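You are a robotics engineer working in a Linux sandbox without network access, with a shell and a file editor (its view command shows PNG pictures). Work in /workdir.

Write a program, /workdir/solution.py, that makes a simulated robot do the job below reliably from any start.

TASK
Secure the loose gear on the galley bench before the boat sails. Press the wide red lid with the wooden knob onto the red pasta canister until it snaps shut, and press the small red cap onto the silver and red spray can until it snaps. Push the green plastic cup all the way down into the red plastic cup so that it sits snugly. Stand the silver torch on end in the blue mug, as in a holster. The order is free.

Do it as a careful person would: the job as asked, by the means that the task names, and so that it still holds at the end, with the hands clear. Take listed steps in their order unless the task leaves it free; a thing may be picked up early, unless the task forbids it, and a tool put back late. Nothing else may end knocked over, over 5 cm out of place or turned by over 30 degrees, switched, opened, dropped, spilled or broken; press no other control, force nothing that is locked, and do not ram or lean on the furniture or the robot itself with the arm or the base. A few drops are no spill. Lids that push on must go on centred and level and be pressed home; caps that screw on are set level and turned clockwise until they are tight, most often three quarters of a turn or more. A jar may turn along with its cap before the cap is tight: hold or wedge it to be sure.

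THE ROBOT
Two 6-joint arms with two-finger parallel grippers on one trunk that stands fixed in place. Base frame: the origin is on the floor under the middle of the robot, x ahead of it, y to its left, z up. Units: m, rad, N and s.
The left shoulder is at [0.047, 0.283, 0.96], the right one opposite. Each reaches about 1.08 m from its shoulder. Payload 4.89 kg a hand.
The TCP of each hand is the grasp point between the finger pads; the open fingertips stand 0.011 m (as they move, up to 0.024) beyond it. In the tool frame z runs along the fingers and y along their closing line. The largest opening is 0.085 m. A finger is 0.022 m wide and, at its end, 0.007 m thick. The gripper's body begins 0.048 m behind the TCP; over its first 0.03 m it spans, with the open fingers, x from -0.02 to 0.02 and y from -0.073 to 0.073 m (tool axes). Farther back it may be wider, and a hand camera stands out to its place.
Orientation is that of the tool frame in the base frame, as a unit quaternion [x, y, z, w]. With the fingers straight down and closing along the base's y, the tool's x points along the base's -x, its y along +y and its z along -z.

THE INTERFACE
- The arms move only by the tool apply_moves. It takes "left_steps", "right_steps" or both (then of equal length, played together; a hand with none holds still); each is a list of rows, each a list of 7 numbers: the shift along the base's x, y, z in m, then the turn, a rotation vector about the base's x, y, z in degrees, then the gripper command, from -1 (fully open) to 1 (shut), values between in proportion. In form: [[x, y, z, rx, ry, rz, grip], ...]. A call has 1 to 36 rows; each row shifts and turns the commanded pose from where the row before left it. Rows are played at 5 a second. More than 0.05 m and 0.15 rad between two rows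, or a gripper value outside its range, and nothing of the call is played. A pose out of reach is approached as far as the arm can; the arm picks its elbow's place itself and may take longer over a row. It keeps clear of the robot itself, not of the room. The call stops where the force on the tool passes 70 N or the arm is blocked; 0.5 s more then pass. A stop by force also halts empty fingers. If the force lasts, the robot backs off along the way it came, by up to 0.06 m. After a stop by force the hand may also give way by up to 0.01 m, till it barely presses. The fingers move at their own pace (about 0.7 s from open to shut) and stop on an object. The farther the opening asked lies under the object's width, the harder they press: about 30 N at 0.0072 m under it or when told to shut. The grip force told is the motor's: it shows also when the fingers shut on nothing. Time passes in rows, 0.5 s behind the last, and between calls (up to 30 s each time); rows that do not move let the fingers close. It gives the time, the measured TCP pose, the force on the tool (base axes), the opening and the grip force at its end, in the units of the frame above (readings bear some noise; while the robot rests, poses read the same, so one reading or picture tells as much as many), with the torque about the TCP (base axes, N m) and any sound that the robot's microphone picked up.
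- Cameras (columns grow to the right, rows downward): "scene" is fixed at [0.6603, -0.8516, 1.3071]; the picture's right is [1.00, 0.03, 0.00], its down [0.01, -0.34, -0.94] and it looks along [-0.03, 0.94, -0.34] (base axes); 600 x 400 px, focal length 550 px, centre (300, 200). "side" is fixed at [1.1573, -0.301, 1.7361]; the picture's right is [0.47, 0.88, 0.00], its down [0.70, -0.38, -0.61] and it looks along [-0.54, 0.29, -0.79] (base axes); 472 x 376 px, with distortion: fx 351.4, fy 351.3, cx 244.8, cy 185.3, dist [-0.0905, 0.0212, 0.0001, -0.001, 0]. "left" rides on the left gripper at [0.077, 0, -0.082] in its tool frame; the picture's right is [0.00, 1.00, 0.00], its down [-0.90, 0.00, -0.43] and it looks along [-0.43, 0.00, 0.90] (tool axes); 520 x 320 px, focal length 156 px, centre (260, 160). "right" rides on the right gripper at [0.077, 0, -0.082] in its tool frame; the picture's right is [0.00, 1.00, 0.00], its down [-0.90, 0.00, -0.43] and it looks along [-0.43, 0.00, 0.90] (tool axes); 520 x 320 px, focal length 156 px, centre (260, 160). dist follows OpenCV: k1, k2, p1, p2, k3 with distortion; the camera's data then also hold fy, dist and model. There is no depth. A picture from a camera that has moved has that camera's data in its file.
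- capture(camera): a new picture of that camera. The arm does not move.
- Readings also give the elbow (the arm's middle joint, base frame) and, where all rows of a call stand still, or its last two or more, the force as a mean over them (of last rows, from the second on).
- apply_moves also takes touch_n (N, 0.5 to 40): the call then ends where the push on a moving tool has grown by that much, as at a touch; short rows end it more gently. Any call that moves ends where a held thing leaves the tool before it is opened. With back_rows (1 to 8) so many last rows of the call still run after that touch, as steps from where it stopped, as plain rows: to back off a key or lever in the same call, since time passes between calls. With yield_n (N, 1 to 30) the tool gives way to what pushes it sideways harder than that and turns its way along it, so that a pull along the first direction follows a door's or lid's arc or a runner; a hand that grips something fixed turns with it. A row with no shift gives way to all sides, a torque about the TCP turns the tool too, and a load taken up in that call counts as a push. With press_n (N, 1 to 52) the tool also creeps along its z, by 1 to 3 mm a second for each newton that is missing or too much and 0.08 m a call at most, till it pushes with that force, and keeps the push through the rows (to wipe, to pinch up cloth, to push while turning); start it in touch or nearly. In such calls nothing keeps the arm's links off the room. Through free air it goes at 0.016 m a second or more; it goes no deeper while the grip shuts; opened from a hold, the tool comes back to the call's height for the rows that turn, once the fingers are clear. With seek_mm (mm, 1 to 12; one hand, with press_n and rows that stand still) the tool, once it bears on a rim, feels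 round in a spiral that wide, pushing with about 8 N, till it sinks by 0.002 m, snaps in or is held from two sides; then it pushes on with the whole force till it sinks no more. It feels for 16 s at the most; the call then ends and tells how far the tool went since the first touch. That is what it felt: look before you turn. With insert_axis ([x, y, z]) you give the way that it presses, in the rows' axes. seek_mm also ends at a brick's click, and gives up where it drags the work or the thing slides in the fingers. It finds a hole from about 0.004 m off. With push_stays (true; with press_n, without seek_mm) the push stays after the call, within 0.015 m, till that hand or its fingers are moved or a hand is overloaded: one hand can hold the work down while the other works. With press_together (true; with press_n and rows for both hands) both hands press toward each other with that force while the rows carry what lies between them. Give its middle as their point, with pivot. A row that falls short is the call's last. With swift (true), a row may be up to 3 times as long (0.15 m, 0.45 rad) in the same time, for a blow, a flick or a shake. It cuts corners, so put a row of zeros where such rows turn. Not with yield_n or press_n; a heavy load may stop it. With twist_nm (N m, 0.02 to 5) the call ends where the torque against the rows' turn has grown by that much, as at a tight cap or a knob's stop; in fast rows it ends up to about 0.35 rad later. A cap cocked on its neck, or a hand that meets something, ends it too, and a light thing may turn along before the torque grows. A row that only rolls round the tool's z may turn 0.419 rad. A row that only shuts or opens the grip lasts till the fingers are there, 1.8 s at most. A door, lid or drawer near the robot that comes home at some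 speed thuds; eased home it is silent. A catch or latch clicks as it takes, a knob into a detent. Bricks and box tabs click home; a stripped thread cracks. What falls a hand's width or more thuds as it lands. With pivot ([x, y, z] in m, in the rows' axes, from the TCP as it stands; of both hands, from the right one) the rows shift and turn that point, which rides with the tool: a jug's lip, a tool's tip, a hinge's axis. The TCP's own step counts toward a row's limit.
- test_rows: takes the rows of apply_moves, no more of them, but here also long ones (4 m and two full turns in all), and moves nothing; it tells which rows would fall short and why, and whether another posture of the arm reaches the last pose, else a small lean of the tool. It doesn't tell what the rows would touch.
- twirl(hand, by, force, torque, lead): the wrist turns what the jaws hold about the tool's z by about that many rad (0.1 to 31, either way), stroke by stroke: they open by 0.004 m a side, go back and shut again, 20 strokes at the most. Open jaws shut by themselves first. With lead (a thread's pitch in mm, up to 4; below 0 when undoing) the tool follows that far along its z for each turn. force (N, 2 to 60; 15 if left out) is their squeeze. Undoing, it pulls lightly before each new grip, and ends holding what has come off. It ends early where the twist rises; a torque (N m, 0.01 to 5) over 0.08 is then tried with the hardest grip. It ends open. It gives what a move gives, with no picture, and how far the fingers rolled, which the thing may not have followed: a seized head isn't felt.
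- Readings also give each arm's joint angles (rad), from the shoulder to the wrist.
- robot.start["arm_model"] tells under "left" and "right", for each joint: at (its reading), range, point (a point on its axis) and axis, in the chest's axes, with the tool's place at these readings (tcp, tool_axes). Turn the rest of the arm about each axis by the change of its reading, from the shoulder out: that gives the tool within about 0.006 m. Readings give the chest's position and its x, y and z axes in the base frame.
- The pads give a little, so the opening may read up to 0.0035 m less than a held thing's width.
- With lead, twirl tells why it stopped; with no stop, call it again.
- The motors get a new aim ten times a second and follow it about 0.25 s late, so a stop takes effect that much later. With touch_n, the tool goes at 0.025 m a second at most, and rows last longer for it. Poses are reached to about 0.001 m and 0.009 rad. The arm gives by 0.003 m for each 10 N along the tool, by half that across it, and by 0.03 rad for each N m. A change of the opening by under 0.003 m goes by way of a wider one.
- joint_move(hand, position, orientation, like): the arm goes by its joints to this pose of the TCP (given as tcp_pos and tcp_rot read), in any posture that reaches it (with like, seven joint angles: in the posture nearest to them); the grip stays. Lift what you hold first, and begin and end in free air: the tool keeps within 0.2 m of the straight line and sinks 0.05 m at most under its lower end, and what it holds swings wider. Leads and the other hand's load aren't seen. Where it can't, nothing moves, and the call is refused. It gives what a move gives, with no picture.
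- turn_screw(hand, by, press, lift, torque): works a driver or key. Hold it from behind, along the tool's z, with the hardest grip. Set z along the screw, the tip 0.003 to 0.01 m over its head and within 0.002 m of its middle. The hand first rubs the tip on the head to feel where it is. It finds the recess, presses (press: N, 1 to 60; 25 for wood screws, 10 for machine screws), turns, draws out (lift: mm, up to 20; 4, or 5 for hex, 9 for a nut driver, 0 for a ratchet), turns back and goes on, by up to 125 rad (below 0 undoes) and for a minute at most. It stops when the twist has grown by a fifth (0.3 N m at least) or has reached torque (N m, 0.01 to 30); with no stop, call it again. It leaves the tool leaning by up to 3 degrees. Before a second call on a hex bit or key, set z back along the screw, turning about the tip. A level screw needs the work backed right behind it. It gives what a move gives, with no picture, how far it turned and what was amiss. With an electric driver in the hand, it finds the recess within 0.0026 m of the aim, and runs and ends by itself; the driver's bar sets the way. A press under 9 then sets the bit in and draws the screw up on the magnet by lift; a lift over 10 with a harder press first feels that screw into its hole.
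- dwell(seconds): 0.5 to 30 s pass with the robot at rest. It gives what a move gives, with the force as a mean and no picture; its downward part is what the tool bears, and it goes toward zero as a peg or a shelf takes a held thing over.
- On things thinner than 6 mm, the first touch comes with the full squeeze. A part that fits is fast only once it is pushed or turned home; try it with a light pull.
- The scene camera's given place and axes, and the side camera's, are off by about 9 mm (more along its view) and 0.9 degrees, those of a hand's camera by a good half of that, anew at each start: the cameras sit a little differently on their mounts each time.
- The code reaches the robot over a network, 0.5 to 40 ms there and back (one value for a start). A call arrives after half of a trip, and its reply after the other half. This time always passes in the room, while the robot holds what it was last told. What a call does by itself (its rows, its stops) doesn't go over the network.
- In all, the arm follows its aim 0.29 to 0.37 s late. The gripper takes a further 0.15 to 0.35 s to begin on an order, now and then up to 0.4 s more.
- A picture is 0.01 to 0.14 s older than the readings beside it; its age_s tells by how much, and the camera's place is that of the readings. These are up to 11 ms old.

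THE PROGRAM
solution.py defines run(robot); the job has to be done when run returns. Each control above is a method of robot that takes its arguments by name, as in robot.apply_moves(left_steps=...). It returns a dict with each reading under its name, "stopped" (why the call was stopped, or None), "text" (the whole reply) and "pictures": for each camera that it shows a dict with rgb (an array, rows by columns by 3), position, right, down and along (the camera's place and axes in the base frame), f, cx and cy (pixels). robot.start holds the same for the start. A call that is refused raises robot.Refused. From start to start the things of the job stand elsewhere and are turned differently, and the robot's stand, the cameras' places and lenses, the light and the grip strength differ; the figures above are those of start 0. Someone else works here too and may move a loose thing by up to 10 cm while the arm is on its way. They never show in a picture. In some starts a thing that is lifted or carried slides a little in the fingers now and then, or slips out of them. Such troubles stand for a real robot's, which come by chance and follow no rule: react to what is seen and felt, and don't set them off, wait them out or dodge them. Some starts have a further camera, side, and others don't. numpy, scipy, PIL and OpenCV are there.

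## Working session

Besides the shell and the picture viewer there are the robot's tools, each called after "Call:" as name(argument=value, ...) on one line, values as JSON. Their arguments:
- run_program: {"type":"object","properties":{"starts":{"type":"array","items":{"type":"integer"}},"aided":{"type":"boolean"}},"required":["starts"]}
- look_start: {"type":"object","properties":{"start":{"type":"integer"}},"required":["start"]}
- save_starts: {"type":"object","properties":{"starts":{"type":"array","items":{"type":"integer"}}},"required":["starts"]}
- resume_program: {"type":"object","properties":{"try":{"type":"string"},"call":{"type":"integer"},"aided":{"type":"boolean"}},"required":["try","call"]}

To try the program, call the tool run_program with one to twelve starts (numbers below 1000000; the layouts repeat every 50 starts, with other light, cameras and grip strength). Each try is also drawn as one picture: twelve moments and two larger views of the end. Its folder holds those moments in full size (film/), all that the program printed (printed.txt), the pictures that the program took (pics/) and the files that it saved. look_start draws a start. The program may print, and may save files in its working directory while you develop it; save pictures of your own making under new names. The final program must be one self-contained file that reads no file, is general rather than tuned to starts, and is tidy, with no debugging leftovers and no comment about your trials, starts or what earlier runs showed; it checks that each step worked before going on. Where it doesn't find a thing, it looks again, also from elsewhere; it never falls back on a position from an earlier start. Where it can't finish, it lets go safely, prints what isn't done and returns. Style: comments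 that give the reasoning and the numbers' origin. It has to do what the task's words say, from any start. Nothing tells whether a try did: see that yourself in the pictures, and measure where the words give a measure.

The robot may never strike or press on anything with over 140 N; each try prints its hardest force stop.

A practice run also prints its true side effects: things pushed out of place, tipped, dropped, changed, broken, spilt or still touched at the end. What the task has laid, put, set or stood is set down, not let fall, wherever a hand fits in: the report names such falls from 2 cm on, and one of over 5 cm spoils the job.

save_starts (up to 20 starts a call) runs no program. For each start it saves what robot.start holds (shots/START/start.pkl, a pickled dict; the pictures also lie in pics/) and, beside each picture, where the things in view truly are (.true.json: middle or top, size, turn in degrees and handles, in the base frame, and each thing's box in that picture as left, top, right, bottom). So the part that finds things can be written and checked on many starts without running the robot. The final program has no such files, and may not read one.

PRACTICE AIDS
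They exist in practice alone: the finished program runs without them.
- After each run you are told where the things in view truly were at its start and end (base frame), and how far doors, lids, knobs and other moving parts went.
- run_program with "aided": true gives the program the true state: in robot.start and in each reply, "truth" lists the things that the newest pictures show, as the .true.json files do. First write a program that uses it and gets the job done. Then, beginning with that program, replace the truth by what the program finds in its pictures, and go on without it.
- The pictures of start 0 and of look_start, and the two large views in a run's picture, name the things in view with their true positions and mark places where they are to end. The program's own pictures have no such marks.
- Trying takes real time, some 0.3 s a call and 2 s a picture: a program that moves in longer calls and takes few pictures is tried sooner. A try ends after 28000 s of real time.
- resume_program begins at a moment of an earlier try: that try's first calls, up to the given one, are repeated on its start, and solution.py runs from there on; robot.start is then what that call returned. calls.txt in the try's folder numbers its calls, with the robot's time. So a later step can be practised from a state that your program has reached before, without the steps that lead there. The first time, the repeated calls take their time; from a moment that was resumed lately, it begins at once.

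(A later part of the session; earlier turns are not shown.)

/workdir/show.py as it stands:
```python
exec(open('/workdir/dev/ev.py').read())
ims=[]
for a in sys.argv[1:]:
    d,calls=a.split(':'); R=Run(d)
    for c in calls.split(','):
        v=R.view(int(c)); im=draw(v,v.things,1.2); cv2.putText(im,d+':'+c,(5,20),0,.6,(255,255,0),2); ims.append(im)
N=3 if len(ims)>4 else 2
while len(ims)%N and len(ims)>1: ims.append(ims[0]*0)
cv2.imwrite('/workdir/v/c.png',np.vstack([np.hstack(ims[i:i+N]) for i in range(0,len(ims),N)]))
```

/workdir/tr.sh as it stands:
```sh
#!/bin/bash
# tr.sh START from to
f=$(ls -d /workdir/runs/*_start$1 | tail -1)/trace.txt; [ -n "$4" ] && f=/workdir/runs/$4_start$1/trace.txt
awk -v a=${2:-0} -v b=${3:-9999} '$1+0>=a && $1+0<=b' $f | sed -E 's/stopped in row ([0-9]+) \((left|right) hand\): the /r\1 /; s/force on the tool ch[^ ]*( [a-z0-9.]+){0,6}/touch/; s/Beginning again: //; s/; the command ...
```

```bash
cd /workdir && for s in 222 224 244 249; do echo "== $s"; n=$(grep -n "TAKE green" runs/057_start$s/trace.txt | head -1 | cut -d: -f2 | awk '{print $1}'); ./tr.sh $s $n $((n+75)) | grep -v "^ *[0-9]* [0-9.]* confirm" | cut -c1-150; done
```

```text
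== 222
 97 233.1 target blue mug at [499 -242 899] err [0.6 -2 35 ] tilt 0.0/None 0.58 0.58 0.58
 97 233.1 inspect torch at [499 -233 947] err [2.1 4.8 0.7] tilt 0.6/93 [-0 -0 1] 0.54
 97 233.1 covering 1.00
 97 233.1 inspect True [1 9.5 -0.3]
 97 233.1 TAKE green cup left [840.3 210.5 952 ] [340 15]
108 252.8 load green cup at [840 211 935] err [-0.4 0.8 -1.4] tilt 0.2/0 held [23.6 -0 89.1] seen [-0.1 0.5 -2.4] 1.00 [] w 0.0727
108 252.8 HANDOVER left
110 258.9 load green cup at [550 49 1270] err [-0.8 0.7 -0.7] tilt 0.3/0 held [23.6 -0 89.1] seen [0.1 0.3 -2.9] 0.97 [] w 0.0727
112 260.6 load green cup at [550 50 1270] err [-0.7 0.4 -1.1] tilt 0.3/1 held [23.6 -0 89.1] seen [0.2 0.1 -2.9] 0.93 [] w 0.0727
116 273.5 withdraw left [550.5 50.4 1312.1] [-45.5 14.7] w [0.0727, 0.0639] F [0.1 -0.4 -1.2]
119 282.1 PEEL 0.0
122 292.4 cloth_at True 0.139 true [521 -138 1242] point [525 -125 1215]
123 295.9 move left 8 z 1.2140 F [-1.1, -0.6, -0.1] w 0.085 None
125 299.9 move left 3 z 1.2033 F [0.4, 0.4, 1.0] w 0.0331 r2 touch 
126 305.1 move left 20 z 1.2309 F [0.0, -0.8, -0.3] w 0.0331 r7 touch 
126 305.1 withdraw left [579.8 -49.1 1230.9] [-45.1 75.1] w [0.0331, 0.0644] F [0 -0.8 -0.3]
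129 314.3 PRINT the left arm was stopped: r7 touch
132 317.6 PEEL 0.02
135 325.1 cloth_at True 0.299 true [538 -131 1211] point [539.1 -139.1 1215 ]
136 328.6 move left 8 z 1.2156 F [-0.7, -0.5, 0.0] w 0.085 None
138 333.3 move left 3 z 1.2101 F [-0.1, 0.7, 1.4] w 0.0033 r2 touch 
139 339.9 move left 20 z 1.2312 F [-3.7, -5.9, 0.4] w 0.0033 r8 touch 
139 339.9 withdraw left [600.8 -29.8 1231.2] [-45.6 75.1] w [0.0033, 0.0636] F [-3.7 -5.9 0.4]
142 349.8 PRINT the left arm was stopped: r8 touch
145 353.1 PEEL -0.02
148 360.1 cloth_at True 0.076 true [564 -84 1187] point [510.9 -110.9 1215 ]
149 363.5 move left 8 z 1.2152 F [-0.2, -0.3, 0.0] w 0.0852 None
151 368.2 move left 3 z 1.1648 F [-0.8, 0.2, 0.1] w 0.0 None
152 376.4 move left 20 z 1.2354 F [-4.7, -4.0, 1.2] w 0.0 r9 touch 
152 376.4 withdraw left [614 -13.2 1235.4] [-46.7 75.2] w [0.0, 0.0592] F [-4.7 -4 1.2]
155 386.1 PRINT the left arm was stopped: r9 touch
158 389.4 PEEL 0.04
161 396.9 cloth_at False 0.025 true [581 -73 1192] point [553.3 -153.3 1215 ]
161 396.9 withdraw left [511 -112.1 1231 ] [-44.9 74.5] w [0.085, 0.0572] F [0.2 -0.8 0 ]
164 405.5 HANDOVER right
166 411.1 load green cup at [549 50 1270] err [5.3 5.9 -21.1] tilt 0.4/63 held [35.1 0 -11.9] seen [-16.8 -0 -3.2] 0.31 [0.00 0.31] w 0.0572
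168 413.0 load green cup at [550 49 1270] err [5.4 6.5 -21.3] tilt 0.4/63 held [35.1 0 -11.9] seen [-16.8 0.1 -3 ] 0.31 [0.00 0.31] w 0.0572
172 424.7 withdraw left [553.1 56.8 1325.4] [-43.3 13.9] w [0.0392, 0.0572] F [7.9 15.1 26 ]
== 224
144 340.8 target blue mug at [550 -205 899] err [-0.7 1.5 35 ] tilt 0.0/None 0.58 0.58 0.58
144 340.8 inspect torch at [551 -206 945] err [-3.1 -2.9 -1.1] tilt 0.8/93 [0 -0 1] 0.50
144 340.8 covering 1.00
144 340.8 inspect True [0.1 0.7 -2.1]
144 340.8 TAKE green cup left [865.4 201.7 952 ] [350 15]
155 360.8 load green cup at [865 201 935] err [0 0.7 -0.4] tilt 0.2/1 held [24 -0 90] seen [0.7 -0.6 -1 ] 0.95 [] w 0.0722
155 360.8 HANDOVER left
157 366.1 load green cup at [551 49 1270] err [1.3 0.6 -0.3] tilt 0.3/1 held [24 -0 90] seen [1.2 -0.9 -1.9] 0.93 [] w 0.0722
159 367.8 load green cup at [550 51 1270] err [0.6 -0 -1 ] tilt 0.2/1 held [24 -0 90] seen [1 -0.7 -2 ] 0.93 [] w 0.0722
163 380.2 withdraw left [549.5 50.9 1313.1] [-44.8 15 ] w [0.0722, 0.0643] F [0.8 -0.5 -0.5]
166 388.9 PEEL 0.0
169 399.1 cloth_at True 0.191 true [518 -123 1239] point [525 -125 1215]
170 402.5 move left 8 z 1.2143 F [-0.1, -0.4, -0.2] w 0.085 None
172 409.6 move left 3 z 1.2050 F [-0.6, 0.4, -0.3] w 0.0056 r2 touch 
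173 416.8 move left 20 z 1.2300 F [-0.1, 0.2, -0.1] w 0.0047 r8 touch 
173 416.8 withdraw left [614.7 -13.8 1230 ] [-45.3 75 ] w [0.0047, 0.0635] F [-0.1 0.2 -0.1]
176 426.5 PRINT the left arm was stopped: r8 touch
208 514.7 PRINT the green cup is not to be seen.
== 244
121 285.1 target blue mug at [562 -187 899] 0.60 0.60 0.60
121 285.1 inspect torch at [562 -188 946] err [-1 0.9 0.1] tilt 0.5/93 [0 0 1] 0.51
121 285.1 covering 1.00
121 285.1 inspect True [0.2 -1.9 -0.9]
121 285.1 TAKE green cup left [917 229.1 952 ] [0 15]
132 309.5 load green cup at [917 229 934] err [0.5 0.7 -0.9] tilt 0.1/0 held [24.4 -0 89.7] seen [0.3 -0.1 -2.2] 1.00 [] w 0.0723
132 309.5 HANDOVER left
134 314.6 load green cup at [551 51 1274] err [-0.9 1.2 1.4] tilt 0.5/0 held [23.7 -0.1 85 ] seen [-0 0 0] 0.99 [] w 0.0716
136 316.9 load green cup at [550 50 1271] err [-0.9 0.8 1 ] tilt 0.2/0 held [23.7 -0.1 85 ] seen [-0.1 0 -0.1] 0.99 [] w 0.0716
140 329.4 withdraw left [551.4 48.5 1309.2] [-45 14.3] w [0.0716, 0.0645] F [-0.5 -0.4 -0.1]
143 337.9 PEEL 0.0
146 348.1 cloth_at True 0.228 true [522 -128 1213] point [525 -125 1215]
147 351.5 move left 8 z 1.2155 F [0.6, 1.0, -0.3] w 0.0853 None
149 358.1 move left 3 z 1.2113 F [0.0, -0.8, 0.0] w 0.0037 r2 touch 
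150 364.8 move left 20 z 1.2324 F [-3.6, -5.5, 1.7] w 0.0037 r8 touch 
150 364.8 withdraw left [604.9 -23.4 1232.4] [-45.1 75.1] w [0.0037, 0.0645] F [-3.6 -5.5 1.7]
153 374.6 PRINT the left arm was stopped: r8 touch
156 377.9 PEEL 0.02
159 385.9 cloth_at False 0.002 true [573 -68 1183] point [539.1 -139.1 1215 ]
159 385.9 withdraw left [498 -98.1 1230 ] [-44.8 74.9] w [0.085, 0.0584] F [-0.2 -0.4 1.6]
162 394.5 HANDOVER right
164 399.5 load green cup at [549 49 1270] err [3 2.1 -18.6] tilt 0.1/58 held [34.3 0 -12.2] seen [-15.4 0.4 -8.4] 0.32 [0.00 0.32] w 0.0584
166 402.0 load green cup at [551 50 1270] err [2.9 1.6 -18.7] tilt 0.1/58 held [34.3 0 -12.2] seen [-15.4 0.8 -6.2] 0.31 [0.00 0.31] w 0.0584
170 413.5 withdraw left [553.9 56.9 1322.7] [-44.2 14.9] w [0.0412, 0.0584] F [10.1 14.1 18 ]
173 422.6 PRINT the left hand could not take the green cup over.
176 425.8 HANDOVER right
178 428.0 load green cup at [550 51 1270] err [0.6 -1 -23.7] tilt 0.3/47 held [34.3 0 -12.2] seen [-19.6 -0.2 6.1] 0.23 [0.00 0.23] w 0.0584
180 429.8 load green cup at [550 49 1269] err [0.1 -0.8 -23.5] tilt 0.4/47 held [34.3 0 -12.2] seen [-17 0.1 -2.6] 0.24 [0.00 0.24] w 0.0584
184 441.4 withdraw left [553 54.8 1321.8] [-43.7 14.4] w [0.0393, 0.0584] F [10.4 13.4 16.3]
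187 450.5 PRINT the left hand could not take the green cup over.
190 453.7 HANDOVER right
192 455.8 load green cup at [550 50 1270] err [1 0.2 -22 ] tilt 0.3/45 held [34.3 0 -12.2] seen [-14.2 -0.2 -1.4] 0.21 [0.00 0.21] w 0.0588
194 457.8 load green cup at [550 50 1270] err [1.1 0.1 -21.2] tilt 0.4/45 held [34.3 0 -12.2] seen [-17.7 0.1 -5.1] 0.23 [0.00 0.23] w 0.0588
== 249
127 287.3 target blue mug at [562 -162 899] err [3.3 -1.8 35 ] tilt 0.0/None 0.57 0.57 0.57
127 287.3 inspect torch at [552 -160 947] err [-3.3 -1.6 1.3] tilt 5.2/93 [-0.1 -0 1 ] 0.39
127 287.3 covering 1.00
127 287.3 inspect True [-3.1 3.5 0.7]
127 287.3 TAKE green cup left [873.4 239.4 952 ] [0 30]
138 305.5 load green cup at [874 239 935] err [-0.1 -0.4 -1.1] tilt 0.1/0 held [46.3 0 81.1] seen [-0.3 -0 -1.3] 1.00 [] w 0.0735
138 305.5 HANDOVER left
140 311.9 load green cup at [548 50 1270] err [0.1 0.4 3.6] tilt 0.2/2 held [46.3 0 81.1] seen [1.7 -0.4 1.5] 0.98 [] w 0.0729
142 314.3 load green cup at [551 49 1271] err [0.2 1.5 3 ] tilt 0.2/2 held [46.3 0 81.1] seen [1.7 -0.7 1.7] 0.98 [] w 0.0729
146 326.7 withdraw left [550.6 50.1 1314.4] [-44.7 30.3] w [0.0729, 0.0648] F [0.3 -0.5 -0.2]
149 335.6 PEEL 0.0
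152 345.8 cloth_at True 0.257 true [535 -141 1219] point [525 -125 1215]
153 349.1 move left 8 z 1.2161 F [0.2, 0.3, 0.4] w 0.0851 None
155 355.9 move left 3 z 1.2084 F [1.1, -0.5, 0.1] w 0.0031 r2 touch 
156 362.6 move left 20 z 1.2331 F [-0.3, -0.5, 1.6] w 0.0031 r8 touch 
156 362.6 withdraw left [609 -22.7 1233.1] [-45.3 75.1] w [0.0031, 0.0648] F [-0.3 -0.5 1.6]
159 371.9 PRINT the left arm was stopped: r8 touch
162 375.1 PEEL 0.02
165 381.8 cloth_at True 0.035 true [575 -74 1185] point [539.1 -139.1 1215 ]
166 385.0 move left 8 z 1.2175 F [-0.2, -1.0, -0.1] w 0.0853 None
168 389.9 move left 3 z 1.1648 F [0.8, 0.2, 0.9] w 0.0 None
169 403.1 move left 20 z 1.2290 F [-1.0, -0.2, 0.0] w 0.0 None
170 403.1 cloth_at False 0.000 true [629 -37 1210] point [713.8 83.7 1229 ]
170 403.1 withdraw left [713.8 83.7 1229 ] [-45.3 75.1] w [0.0, 0.0583] F [-1 -0.2 0 ]
173 412.6 PEEL -0.02
176 419.8 cloth_at False 0.000 true [630 -38 1210] point [510.9 -110.9 1215 ]
176 419.8 withdraw left [471 -70.1 1229.2] [-44.8 74.8] w [0.085, 0.0575] F [-0.5 -0.3 0 ]
179 428.3 HANDOVER right
181 433.1 load green cup at [549 51 1270] err [-4.8 -5.6 -31 ] tilt 0.3/33 held [34 -0 -12.5] seen [-19.4 -0.1 11.7] 0.11 [0.00 0.11] w 0.0575
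183 435.0 load green cup at [550 49 1269] err [-5.7 -5.5 -32.5] tilt 0.2/34 held [34 -0 -12.5] seen [-18.2 0.1 14.8] 0.11 [0.00 0.11] w 0.0571
186 442.7 move left 4 z 1.3398 F [0.1, -0.3, 1.2] w 0.0855 r3 touch 
186 442.7 withdraw left [538.3 61.1 1339.8] [-45 29.9] w [0.085, 0.0571] F [0.1 -0.3 1.2]
189 450.8 PRINT the left arm was stopped: r3 touch
192 453.9 HANDOVER right
194 456.0 load green cup at [550 50 1271] err [-4.9 -5.8 -32 ] tilt 0.2/34 held [34 -0 -12.5] seen [-18.8 -0 -0.5] 0.09 [0.00 0.09] w 0.0571
196 458.4 load green cup at [549 49 1269] err [-5.6 -5.1 -32.6] tilt 0.2/34 held [34 -0 -12.5] seen [-18.3 -0.1 -0.5] 0.09 [0.00 0.09] w 0.0571
199 466.0 move left 4 z 1.3404 F [0.9, 0.3, 0.9] w 0.0855 r3 touch 
199 466.0 withdraw left [537.9 60.7 1340.4] [-45.2 29.9] w [0.085, 0.0571] F [0.9 0.3 0.9]
202 474.1 PRINT the left arm was stopped: r3 touch
```

```bash
cd /workdir && python3 show.py 057_start244:146,159,164 057_start249:152,165,181 057_start222:122,135,148 && grep -n "" runs/057_start244/calls.txt | sed -n 146,153p | cut -c1-300
```

```text
146:146 348.1 s capture
147:147 351.5 s apply_moves
148:148 357.0 s apply_moves
149:149 358.1 s apply_moves
150:150 364.8 s apply_moves
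151:151 367.1 s apply_moves
152:152 369.9 s apply_moves
153:153 374.6 s apply_moves
```

View /workdir/v/c.png

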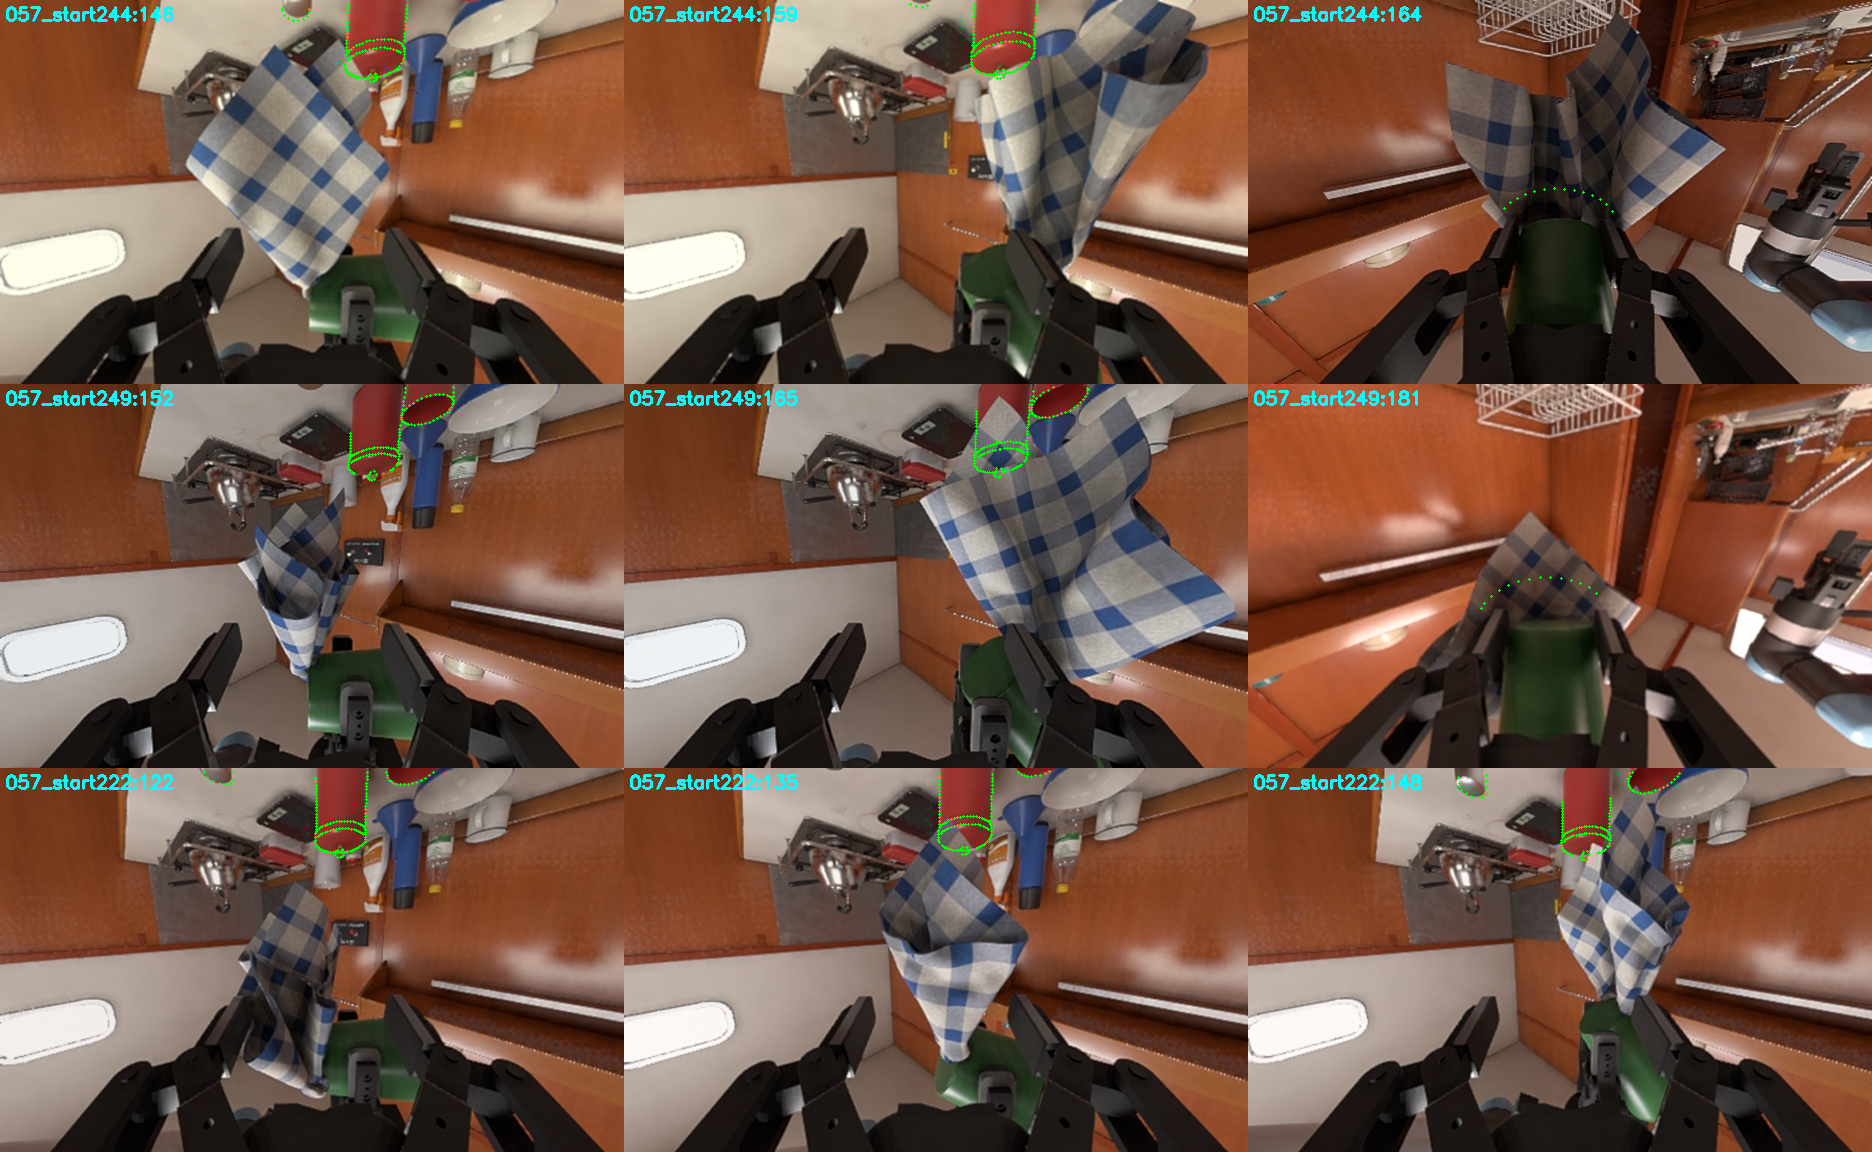

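```bash
cd /workdir && for d in runs/03[4-9]_* runs/040_* runs/04[3-9]_* runs/05[0-2]_*; do echo "=== $d"; awk '/^def run\(robot\)/{buf=""} {buf=buf"\n"$0} END{print buf}' $d/solution.py | cut -c1-210 | head -14; echo "--"; cut -c1-130 $d/printed.txt | awk 'NR<=3 || NR%4==0' | head -9; done 2>&1 | head -330
```

```text
=== runs/034_start200

def run(robot):
    robot=Shim(robot); R=Arm(robot,'right'); R.grip=1.0
    def lid():
        T=robot.capture(camera='right').get('truth'); return [(t['name'],t['centre'],t.get('tilt')) for t in T if t['name'] in('lid','canister')]
    print(R.tcp,R.read('grasp_force'),lid())
    t=R.reading['clock']
    st=R.send(np.zeros((5,6)),press_n=15,seek_mm=5,insert_axis=[0,0,-1])
    print(R.reading['text']); print(R.tcp,R.heard,R.reading['clock']-t,lid())
    R.set_opening(.06); R.move(raised(R.pose,.05)); print(lid())
--
[ 0.852 -0.201  1.039] 33.9 [('canister', [0.853, -0.199, 0.928], 0), ('lid', [0.852, -0.2, 1.009], 3), ('lid', [1.24, -0.135, 1.0
clock: 144.4
left_tcp_pos: [0.3792, 0.5501, 1.2505]
left_tcp_rot: [0.002, 1.0, 0.001, 0.001]
left_gripper_width: 0.0853
right_tcp_pos: [0.8521, -0.199, 1.0329]
right_ft_torque: [-0.06, -0.01, 0.0]
right_elbow: [0.3565, -0.3908, 1.2601]
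chest axes: [[1.0, 0.0, 0.0], [0.0, 1.0, 0.0], [0.0, 0.0, 1.0]]
=== runs/035_start200

def run(robot):
    robot=Shim(robot); R=Arm(robot,'right'); R.grip=1.0
    def lid():
        T=robot.capture(camera='right').get('truth'); return [(t['name'],t['centre'],t.get('tilt')) for t in T if t['name'] in('lid','canister') and t['centre'][0]<1]
    print(R.tcp,R.read('grasp_force'),lid())
    p=R.pose; p[2]=1.062; R.move(p); p[:2]+=[0.003,-0.001]; R.settle(p)
    R.push(0.025,4,0.004); print(R.tcp,lid())
    t=R.reading['clock']
    st=R.send(np.zeros((5,6)),press_n=15,seek_mm=5,insert_axis=[0,0,-1])
    print(st,[l for l in R.reading['text'].split('\n') if 'went' in l]); print(R.tcp,R.heard,R.reading['clock']-t,lid())
    R.push(0.012,15,0.001); print(R.tcp,R.heard)
    R.set_opening(.06); R.move(raised(R.pose,.05)); print(lid())
--
[ 0.852 -0.201  1.039] 33.9 [('canister', [0.853, -0.199, 0.928], 0), ('lid', [0.852, -0.2, 1.009], 3)]
[ 0.854 -0.202  1.036] [('canister', [0.853, -0.199, 0.928], 0), ('lid', [0.854, -0.2, 1.007], 4)]
stopped in row 5 (right hand): it sank and bears again, or is held from two sides; the commanded pose is now the measured one ['th
[ 0.854 -0.2    1.033] snap 2.700000000000017 [('canister', [0.854, -0.199, 0.928], 0), ('lid', [0.854, -0.2, 1.003], 1)]
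=== runs/036_start200

def run(robot):
    robot=Shim(robot); R=Arm(robot,'right'); R.grip=1.0
    def lid():
        T=robot.capture(camera='right').get('truth'); return [(t['centre'],t.get('tilt')) for t in T if t['name'] in('lid','canister') and t['centre'][0]<1]
    p0=R.pose; p0[2]=1.062
    for off in ([0,-.002],[-.002,0],[0,.005],[.005,0],[-.003,-.003]):
        p=R.pose; p[2]=1.062; R.move(p); p=p0.copy(); p[:2]+=off; R.settle(p)
        R.push(0.02,4,0.004); print(off,R.tcp,lid())
        if R.tcp[2]>1.045: break
    t=R.reading['clock']
    st=R.send(np.zeros((5,6)),press_n=15,seek_mm=5,insert_axis=[0,0,-1])
    print(st,[l for l in R.reading['text'].split('\n') if 'went' in l]); print(R.tcp,R.heard,R.reading['clock']-t,lid())
    R.push(0.012,15,0.001); print(R.tcp,R.heard)
--
[0, -0.002] [ 0.853 -0.203  1.051] [([0.853, -0.199, 0.927], 0), ([0.852, -0.201, 1.021], 5)]
stopped in row 5 (right hand): it sank and bears again, or is held from two sides; the commanded pose is now the measured one ['th
[ 0.852 -0.201  1.033] snap 4.599999999999994 [([0.852, -0.2, 0.928], 1), ([0.853, -0.2, 1.003], 1)]
[ 0.852 -0.2    1.033] snap
=== runs/037_start144

def run(robot):
    robot=Shim(robot); L,R=Arm(robot,'left'),Arm(robot,'right'); L.grip=1.0
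    S=S144; CL[0]=clutter_of(144); cup=S[0]
    g=low_grasp(L,S,cup,[140],.035)
    L.set_opening(.085); L.move(raised(L.pose,.08))
    c=route('left',L.pose,raised(g,.1),lambda P:strain('left',P,.085,S,CL[0])); print(np.array(c)); L.move(*c)
    L.move(g,guard=5); L.set_opening(0); L.hold(cup); print('grasp',L.opening,L.read('grasp_force'))
    p=best_pin(R,L,S,.095,[235,245])
    do_pin(R,p,S,40)
    shot(robot,'left','pinned')
    ray=level(np.radians(55)); out=[]
    L.send([[0,0,.001,0,0,0]]*3)
    for i in range(36):
--
[(array([140., -60.]), np.float64(3.6)), (array([140., -75.]), np.float64(inf)), (array([140., -68.]), np.float64(inf)), (array([1
[[ 0.916  0.228  1.032 -0.002  0.261]
 [ 0.916  0.228  1.032 -0.002  0.261]
 [ 0.743  0.267  1.032  1.221 -0.393]
  File "<frozen runpy>", line 203, in _run_module_as_main
  File "solution.py", line 1431, in run
    raise Trouble(f"the {self.hand} arm was stopped: {stopped}")
=== runs/038_start144

def run(robot):
    robot=Shim(robot); L,R=Arm(robot,'left'),Arm(robot,'right'); L.grip=1.0
    S=S144; CL[0]=clutter_of(144); cup=S[0]
    g=low_grasp(L,S,cup,[140],.035)
    L.set_opening(.085); L.move(raised(L.pose,.08))
    c=route('left',L.pose,raised(g,.1),lambda P:strain('left',P,.085,S,CL[0])); print(np.array(c)); L.move(*c)
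    q=g.copy(); q[:3]-=.05*tool_axes(g)[:,2]; L.move(raised(q,.075)); L.move(q,g,guard=6); L.set_opening(0); L.hold(cup); print('grasp',L.opening,L.read('grasp_force'))
    p=best_pin(R,L,S,.095,[235,245])
    do_pin(R,p,S,40)
    shot(robot,'left','pinned')
    ray=level(np.radians(55)); out=[]
    L.send([[0,0,.001,0,0,0]]*3)
    for i in range(36):
--
[(array([140., -60.]), np.float64(3.6)), (array([140., -75.]), np.float64(inf)), (array([140., -68.]), np.float64(inf)), (array([1
[[ 0.916  0.228  1.032 -0.002  0.261]
 [ 0.916  0.228  1.032 -0.002  0.261]
 [ 0.743  0.267  1.032  1.221 -0.393]
  File "<frozen runpy>", line 203, in _run_module_as_main
  File "solution.py", line 1431, in run
    raise Trouble(f"the {self.hand} arm was stopped: {stopped}")
=== runs/039_start144

def run(robot):
    robot=Shim(robot); L,R=Arm(robot,'left'),Arm(robot,'right'); L.grip=1.0
    S=S144; CL[0]=clutter_of(144); cup=S[0]
    g=np.array([*cup.at(.058),np.radians(-10),0])
    L.set_opening(.085); L.move(raised(L.pose,.04),raised(g,.08))
    L.move(g,guard=6); L.set_opening(0); L.hold(cup); print('grasp',L.opening,L.read('grasp_force'))
    p=best_pin(R,L,S,.11,[240,250,260])
    do_pin(R,p,S,45)
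    shot(robot,'left','pinned')
    ray=level(np.radians(80)); out=[]
    for i in range(30):
        L.send([[*(ray*.0015),0,0,0]]*2+[[0]*6]*3); F=L.read('wrist_force'); out.append('%.0f/%.0f'%(-(F@ray),L.opening*1000))
        if i%4==3: shot(robot,'left','s %d F %s'%(3*i+3,out[-1]))
--
grasp 0.0795 31.4
best (array([0.859, 0.132, 0.886, 0.698, 0.524]), np.float64(0.7777374281974917), 240)
[[ 0.38  -0.551  1.249  0.01   0.006]
 [ 0.38  -0.551  1.249  0.01   0.006]
[-7.5 -3.4 40.6] [ 0.    -0.001  0.   ]
=== runs/040_start144

def run(robot):
    robot=Shim(robot); L,R=Arm(robot,'left'),Arm(robot,'right'); L.grip=1.0
    S=S144; CL[0]=clutter_of(144); cup=S[0]
    g=np.array([*cup.at(.072),np.radians(0),0])
    L.set_opening(.085); L.move(raised(L.pose,.04),raised(g,.08))
    L.move(g,guard=6); L.set_opening(0); L.hold(cup); print('grasp',L.opening,L.read('grasp_force'))
    p=best_pin(R,L,S,.11,[250,260])
    do_pin(R,p,S,45)
    P=R.tcp+R.tool[:,2]*.024; P[2]=BENCH
    shot(robot,'left','pinned')
    ray=level(np.radians(135)); out=[]
    a=g.copy(); a[:2]=(P+.14*level(np.radians(105)))[:2]; a[3]=np.radians(20); b=g.copy(); b[:2]=(P+.14*ray)[:2]; b[3]=np.radians(45)
    L.move(raised(g,.002),raised(a,.002),raised(b,0.0),guard=20)
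--
grasp 0.0716 34.4
best (array([0.876, 0.124, 0.886, 0.524, 0.524]), np.float64(1.0000570947420038), 250)
[[ 0.381 -0.551  1.249  0.01   0.006]
 [ 0.381 -0.551  1.279  0.01   0.006]
[-4.5  0.3 36.8] [-0.001 -0.001  0.   ]
=== runs/043_start222

def run(robot):
    robot=Shim(robot); L,R=Arm(robot,'left'),Arm(robot,'right'); L.grip=1.0
    p=L.pose; print(p)
    L.move(raised(p,.25)); q=np.array([.80,.18,1.2,0,p[4]]); L.move(q)
    R.move(np.array([.62,-.15,1.25,np.radians(70),np.radians(60)]))
    def both(tag):
        print(tag,L.tcp,np.degrees(L.pose[3:]),L.read('wrist_force'),L.opening,cloth(shot(robot,'right',tag,(slice(0,260),slice(120,400)))))
    both('hang')
    for lean in (60,90,105,120,135,150,165):
        q[4]=np.radians(lean); q[2]=1.2+.0008*max(lean-90,0)
        try: L.move(q)
        except Trouble as t: print(t)
        robot.dwell(seconds=3); both('tilt %d'%(lean-15))
--
[ 0.84   0.211  0.976 -0.172  0.26 ]
hang [0.8  0.18 1.2 ] [ 0.03  15.061] [-0.1  1.6 -0.6] 0.0733 ([[0.804, 0.174, 1.047]], [([0.801, 0.18, 1.159], 0), ([0.73, -0.13,
tilt 45 [0.8  0.18 1.2 ] [-0.313 59.746] [-1.  -0.1 -1. ] 0.0733 ([[0.88, 0.174, 1.078]], [([0.829, 0.179, 1.171], 44), ([0.73, -0
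tilt 75 [0.799 0.18  1.2  ] [ 0.162 90.081] [ 0.   0.5 -0.5] 0.0733 ([[0.905, 0.176, 1.125]], [([0.839, 0.18, 1.19], 75), ([0.73, 
the left arm was stopped: stopped in row 4 (left hand): the arm was blocked (forearm on something outside); the commanded pose is 
shake [0.78  0.151 1.246] [ -0.978 144.943] [-0.3 -0.7 -0.4] 0.0733 ([[0.867, 0.145, 1.26]], [([0.812, 0.151, 1.272], 129), ([0.73
=== runs/044_start222

def run(robot):
    robot=Shim(robot); L,R=Arm(robot,'left'),Arm(robot,'right'); L.grip=1.0
    p=L.pose
    L.move(raised(p,.25)); q=np.array([.78,.18,1.25,0,p[4]]); L.move(q)
    q[4]=np.radians(105); L.move(q)
    R.set_opening(.085); g=np.array([.89,.185,1.165,np.radians(75),np.radians(75)])
    R.move(np.array([.70,-.15,1.25,*g[3:]]),g-[.04,.13,0,0,0])
    def both(tag,cam='left'):
        print(tag,R.tcp,R.read('wrist_force'),R.reading['left_wrist_force'],R.opening,R.reading['left_gripper_width'],cloth(shot(robot,cam,tag,(slice(0,300),slice(90,430)))))
    both('before','right'); R.move(g,guard=8); both('at','right'); R.set_opening(0); both('shut')
    for k in range(14):
        st=R.send([[-.0025,0,-.0003,0,0,0]]*4+[[0]*6]*3)
        if k%2: both('pull %d'%(10*k+10))
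--
before [0.851 0.055 1.165] [-0.5 -0.2  0.9] [-0.4, 0.8, -1.0] 0.0849 0.0733 ([[0.885, 0.177, 1.199]], [([0.821, 0.18, 1.25], 90)])
Traceback (most recent call last):
<run_path>.Trouble: the right arm was stopped: stopped in row 7 (right hand): the arm was blocked (forearm on something outside); 
=== runs/045_start222

def run(robot):
    robot=Shim(robot); L,R=Arm(robot,'left'),Arm(robot,'right'); L.grip=1.0
    p=L.pose
    L.move(raised(p,.25)); q=np.array([.74,.15,1.31,0,p[4]]); L.move(q)
    q[4]=np.radians(105); L.move(q)
    R.set_opening(.085); g=np.array([.85,.16,1.215,np.radians(70),np.radians(58)])
    R.move(np.array([.70,-.15,1.25,*g[3:]]),g-[.04,.12,0,0,0])
    def both(tag,cam='left'):
        print(tag,R.tcp,R.read('wrist_force'),R.reading['left_wrist_force'],R.opening,R.reading['left_gripper_width'],cloth(shot(robot,cam,tag,(slice(0,300),slice(90,430)))))
    both('before','right'); R.move(g,guard=8); both('at','right'); R.set_opening(0); both('shut')
    for k in range(14):
        st=R.send([[-.0025,0,-.0003,0,0,0]]*4+[[0]*6]*3)
        if k%2: both('pull %d'%(10*k+10))
--
before [0.81  0.041 1.214] [0.5 0.  0.2] [0.1, 0.2, -0.3] 0.085 0.0733 ([[0.845, 0.144, 1.259]], [([0.781, 0.149, 1.31], 90)])
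at [0.851 0.158 1.217] [-0.5 -4.1  0. ] [0.4, 4.4, -1.2] 0.085 0.0733 ([[0.846, 0.154, 1.26]], [([0.781, 0.151, 1.311], 90)])
shut [0.851 0.158 1.217] [-0.4 -3.7  1.1] [0.8, 4.2, -0.5] 0.0041 0.0733 ([[0.846, 0.157, 1.26]], [([0.781, 0.15, 1.311], 90)])
[ 2.1 -2.7  0.5]
[ 4.  -4.4 -0.5]
[ 8.5 -6.2 -0.4]
[31.8 -1.6  0. ]
=== runs/046_start222

def run(robot):
    robot=Shim(robot); L,R=Arm(robot,'left'),Arm(robot,'right')
    CL[0]=clutter_of(124); S=S222; cup=S[0]; way=50; tilt=-66
    g=np.array([*cup.at(.08),np.radians(way+180),np.radians(30)])
    L.set_opening(.085); L.move(raised(L.pose,.08))
    L.move(*route('left',L.pose,raised(g,.06),lambda P:strain('left',P,.085,S,CL[0]))); L.move(g,guard=6); L.set_opening(0); print(L.opening,L.read('grasp_force'))
    g[3]=L.pose[3]
    def both(tag,cam='left'):
        print(tag,L.tcp,L.read('wrist_force'),L.reading['right_wrist_force'],L.opening,cloth(shot(robot,cam,tag,(slice(0,300),slice(90,430)))))
    P=np.array([laid_pose(cup,g,tilt*k/6,way,-.03*k/6) for k in range(7)])
    L.move(*P); both('laid')
    p,c=pin_for(np.array([laid_pose(cup,g,tilt,way,s) for s in (-.03,.08)]),(.735,.08),S); print(p,c)
    do_pin(R,p,S,35); both('pinned','right')
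--
Traceback (most recent call last):
=== runs/047_start222

def run(robot):
    robot=Shim(robot); L,R=Arm(robot,'left'),Arm(robot,'right')
    CL[0]=clutter_of(124); S=S222; cup=S[0]; way=50; tilt=-66
    g=np.array([*cup.at(.08),np.radians(way+180),np.radians(30)])
    L.set_opening(.085); L.move(raised(L.pose,.08))
    L.move(*route('left',L.pose,raised(g,.06)*[1,1,1,1,.2],lambda P:strain('left',P,.085,S,CL[0]))); g[3]=L.pose[3]; L.move(g*[1,1,1,1,.2],g,guard=6); L.set_opening(0); print(L.opening,L.read('grasp_force'))
    g[3]=L.pose[3]
    def both(tag,cam='left'):
        print(tag,L.tcp,L.read('wrist_force'),L.reading['right_wrist_force'],L.opening,cloth(shot(robot,cam,tag,(slice(0,300),slice(90,430)))))
    P=np.array([laid_pose(cup,g,tilt*k/6,way,-.03*k/6) for k in range(7)])
    L.move(*P); both('laid')
    p,c=pin_for(np.array([laid_pose(cup,g,tilt,way,s) for s in (-.03,.08)]),(.735,.08),S); print(p,c)
    do_pin(R,p,S,35); both('pinned','right')
--
Traceback (most recent call last):
=== runs/048_start222

def run(robot):
    robot=Shim(robot); L,R=Arm(robot,'left'),Arm(robot,'right')
    CL[0]=clutter_of(124); S=S222; cup=S[0]; way=50; tilt=-63
    g=np.array([*cup.at(.085),np.radians(way+180),np.radians(21)])
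    L.set_opening(.085); L.move(raised(L.pose,.08))
    L.move(*route('left',L.pose,raised(g,.06)*[1,1,1,1,.2],lambda P:strain('left',P,.085,S,CL[0]))); g[3]=L.pose[3]; L.move(g*[1,1,1,1,.2],g,guard=6); L.set_opening(0); print(L.opening,L.read('grasp_force'))
    g[3]=L.pose[3]
    def both(tag,cam='left'):
        print(tag,L.tcp,L.read('wrist_force'),L.reading['right_wrist_force'],L.opening,cloth(shot(robot,cam,tag,(slice(0,300),slice(90,430)))))
    P=np.array([laid_pose(cup,g,tilt*k/6,way,-.03*k/6) for k in range(7)])
    L.move(*P); both('laid')
    p,c=pin_for(np.array([laid_pose(cup,g,tilt,way,s) for s in (-.03,.08)]),(.735,.08),S); print(p,c)
    do_pin(R,p,S,35); both('pinned','right')
--
0.0716 42.6
laid [0.772 0.128 0.928] [ 0.4  0.8 -0.5] [0.8, 0.0, 0.5] 0.0716 ([[0.827, 0.165, 0.87]], [([0.792, 0.152, 0.912], 63)])
[ 0.755  0.08   0.877  0.    -1.309] inf
None
    ~~~~~~^^^^^^^^^^
TypeError: <run_path>.Arm.move() argument after * must be an iterable, not NoneType
=== runs/049_start222

def run(robot):
    robot=Shim(robot); L,R=Arm(robot,'left'),Arm(robot,'right'); L.grip=1.0
    p=L.pose; q=np.array([.62,.1,1.38,np.radians(-30),p[4]])
    L.move(raised(p,.25),q)
    u=level(np.radians(60))
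    def rp(d,h): return np.array([*(q[:3]-d*u+h*UP),np.radians(60),np.radians(90)])
    def both(tag,cam='right'):
        T=shot(robot,cam,tag,(slice(20,320),slice(90,430)))
        print(tag,R.read('wrist_force'),R.opening,R.reading['left_gripper_width'],cloth(T))
    R.set_opening(.085); R.move(np.array([.5,-.25,1.3,np.radians(60),np.radians(45)]),rp(.14,-.15)); both('before')
    R.move(rp(-.005,-.155),guard=8); R.set_opening(0); both('shut')
    way=[(.04,-.14),(.07,-.11),(.08,-.08),(.08,-.06),(.08,-.045),(.08,-.03),(.085,-.015),(.09,0),(.095,.015),(.1,.03),(.105,.045),(.11,.06)]
    for d,h in way:
--
before [ 0.1  0.1 -0.4] 0.085 0.0733 ([[0.62, 0.092, 1.227]], [([0.621, 0.099, 1.339], 0)])
shut [ 0.9 -0.1  0.1] 0.0043 0.0733 ([[0.624, 0.105, 1.228]], [([0.621, 0.099, 1.339], 0)])
40 -140 [0.6 1.3 0.6] 0.0043 0.0733 ([[0.607, 0.081, 1.239]], [([0.62, 0.098, 1.339], 0)])
70 -110 [4.4 4.8 0.2] 0.0043 0.0733 ([[0.594, 0.058, 1.26]], [([0.619, 0.097, 1.339], 1)])
80 -30 [  4.5   6.6 -19.3] 0.0045 0.0733 ([[0.588, 0.042, 1.327]], [([0.616, 0.093, 1.35], 5)])
100 30 [ 0.9  0.9 -6.8] 0.0042 0.0733 ([[0.581, 0.031, 1.367]], [([0.607, 0.086, 1.378], 12)])
=== runs/050_start222

def run(robot):
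    robot=Shim(robot); L,R=Arm(robot,'left'),Arm(robot,'right'); L.grip=1.0
    peel(robot,L,R,pics=2)
--
before cloth [-0.005 -0.002 -0.062] cup (array([-0.001, -0.001,  0.051]), 0)
shut cloth [ 0.004  0.    -0.061] cup (array([0.   , 0.   , 0.051]), 0)
0.0044
 30 -35  out 2.6 up -2.8  w 0.0044 0.0733 L [-1. -1. -1.] 
 56   0  out -3.2 up 10.9  w 0.0044 0.0733 L [-0.  1.  4.] 
25 cloth [-0.025 -0.045 -0.002] cup (array([-0.004, -0.003,  0.082]), 25)
 61  62  out -38.8 up 51.5  w 0.0044 0.0769 L [ 1. 13. 17.] 
=== runs/051_start222

def run(robot):
    P=Peel(robot,lyaw=-120)
    P.go(.04,-.048); F=P.go(.065,-.025); F=P.go(.08,-.005); P.pic('round')
    h=-.005; y=40
    for k in range(26):
        h+=np.clip((7-F)*.002,-.003,.012); y=-y
        F=P.go(.08+max(h-.04,0)*.12,h,-120+y)
        if k%4==3: P.pic('%d'%(h*1000))
        if h>.17: break
    P.go(P.cmd[0],h,-120); P.pic('end')
    for k in range(6):
        if P.go(P.cmd[0]+.012,h)>8: break
    P.pic('away'); P.pic('away','right')
```

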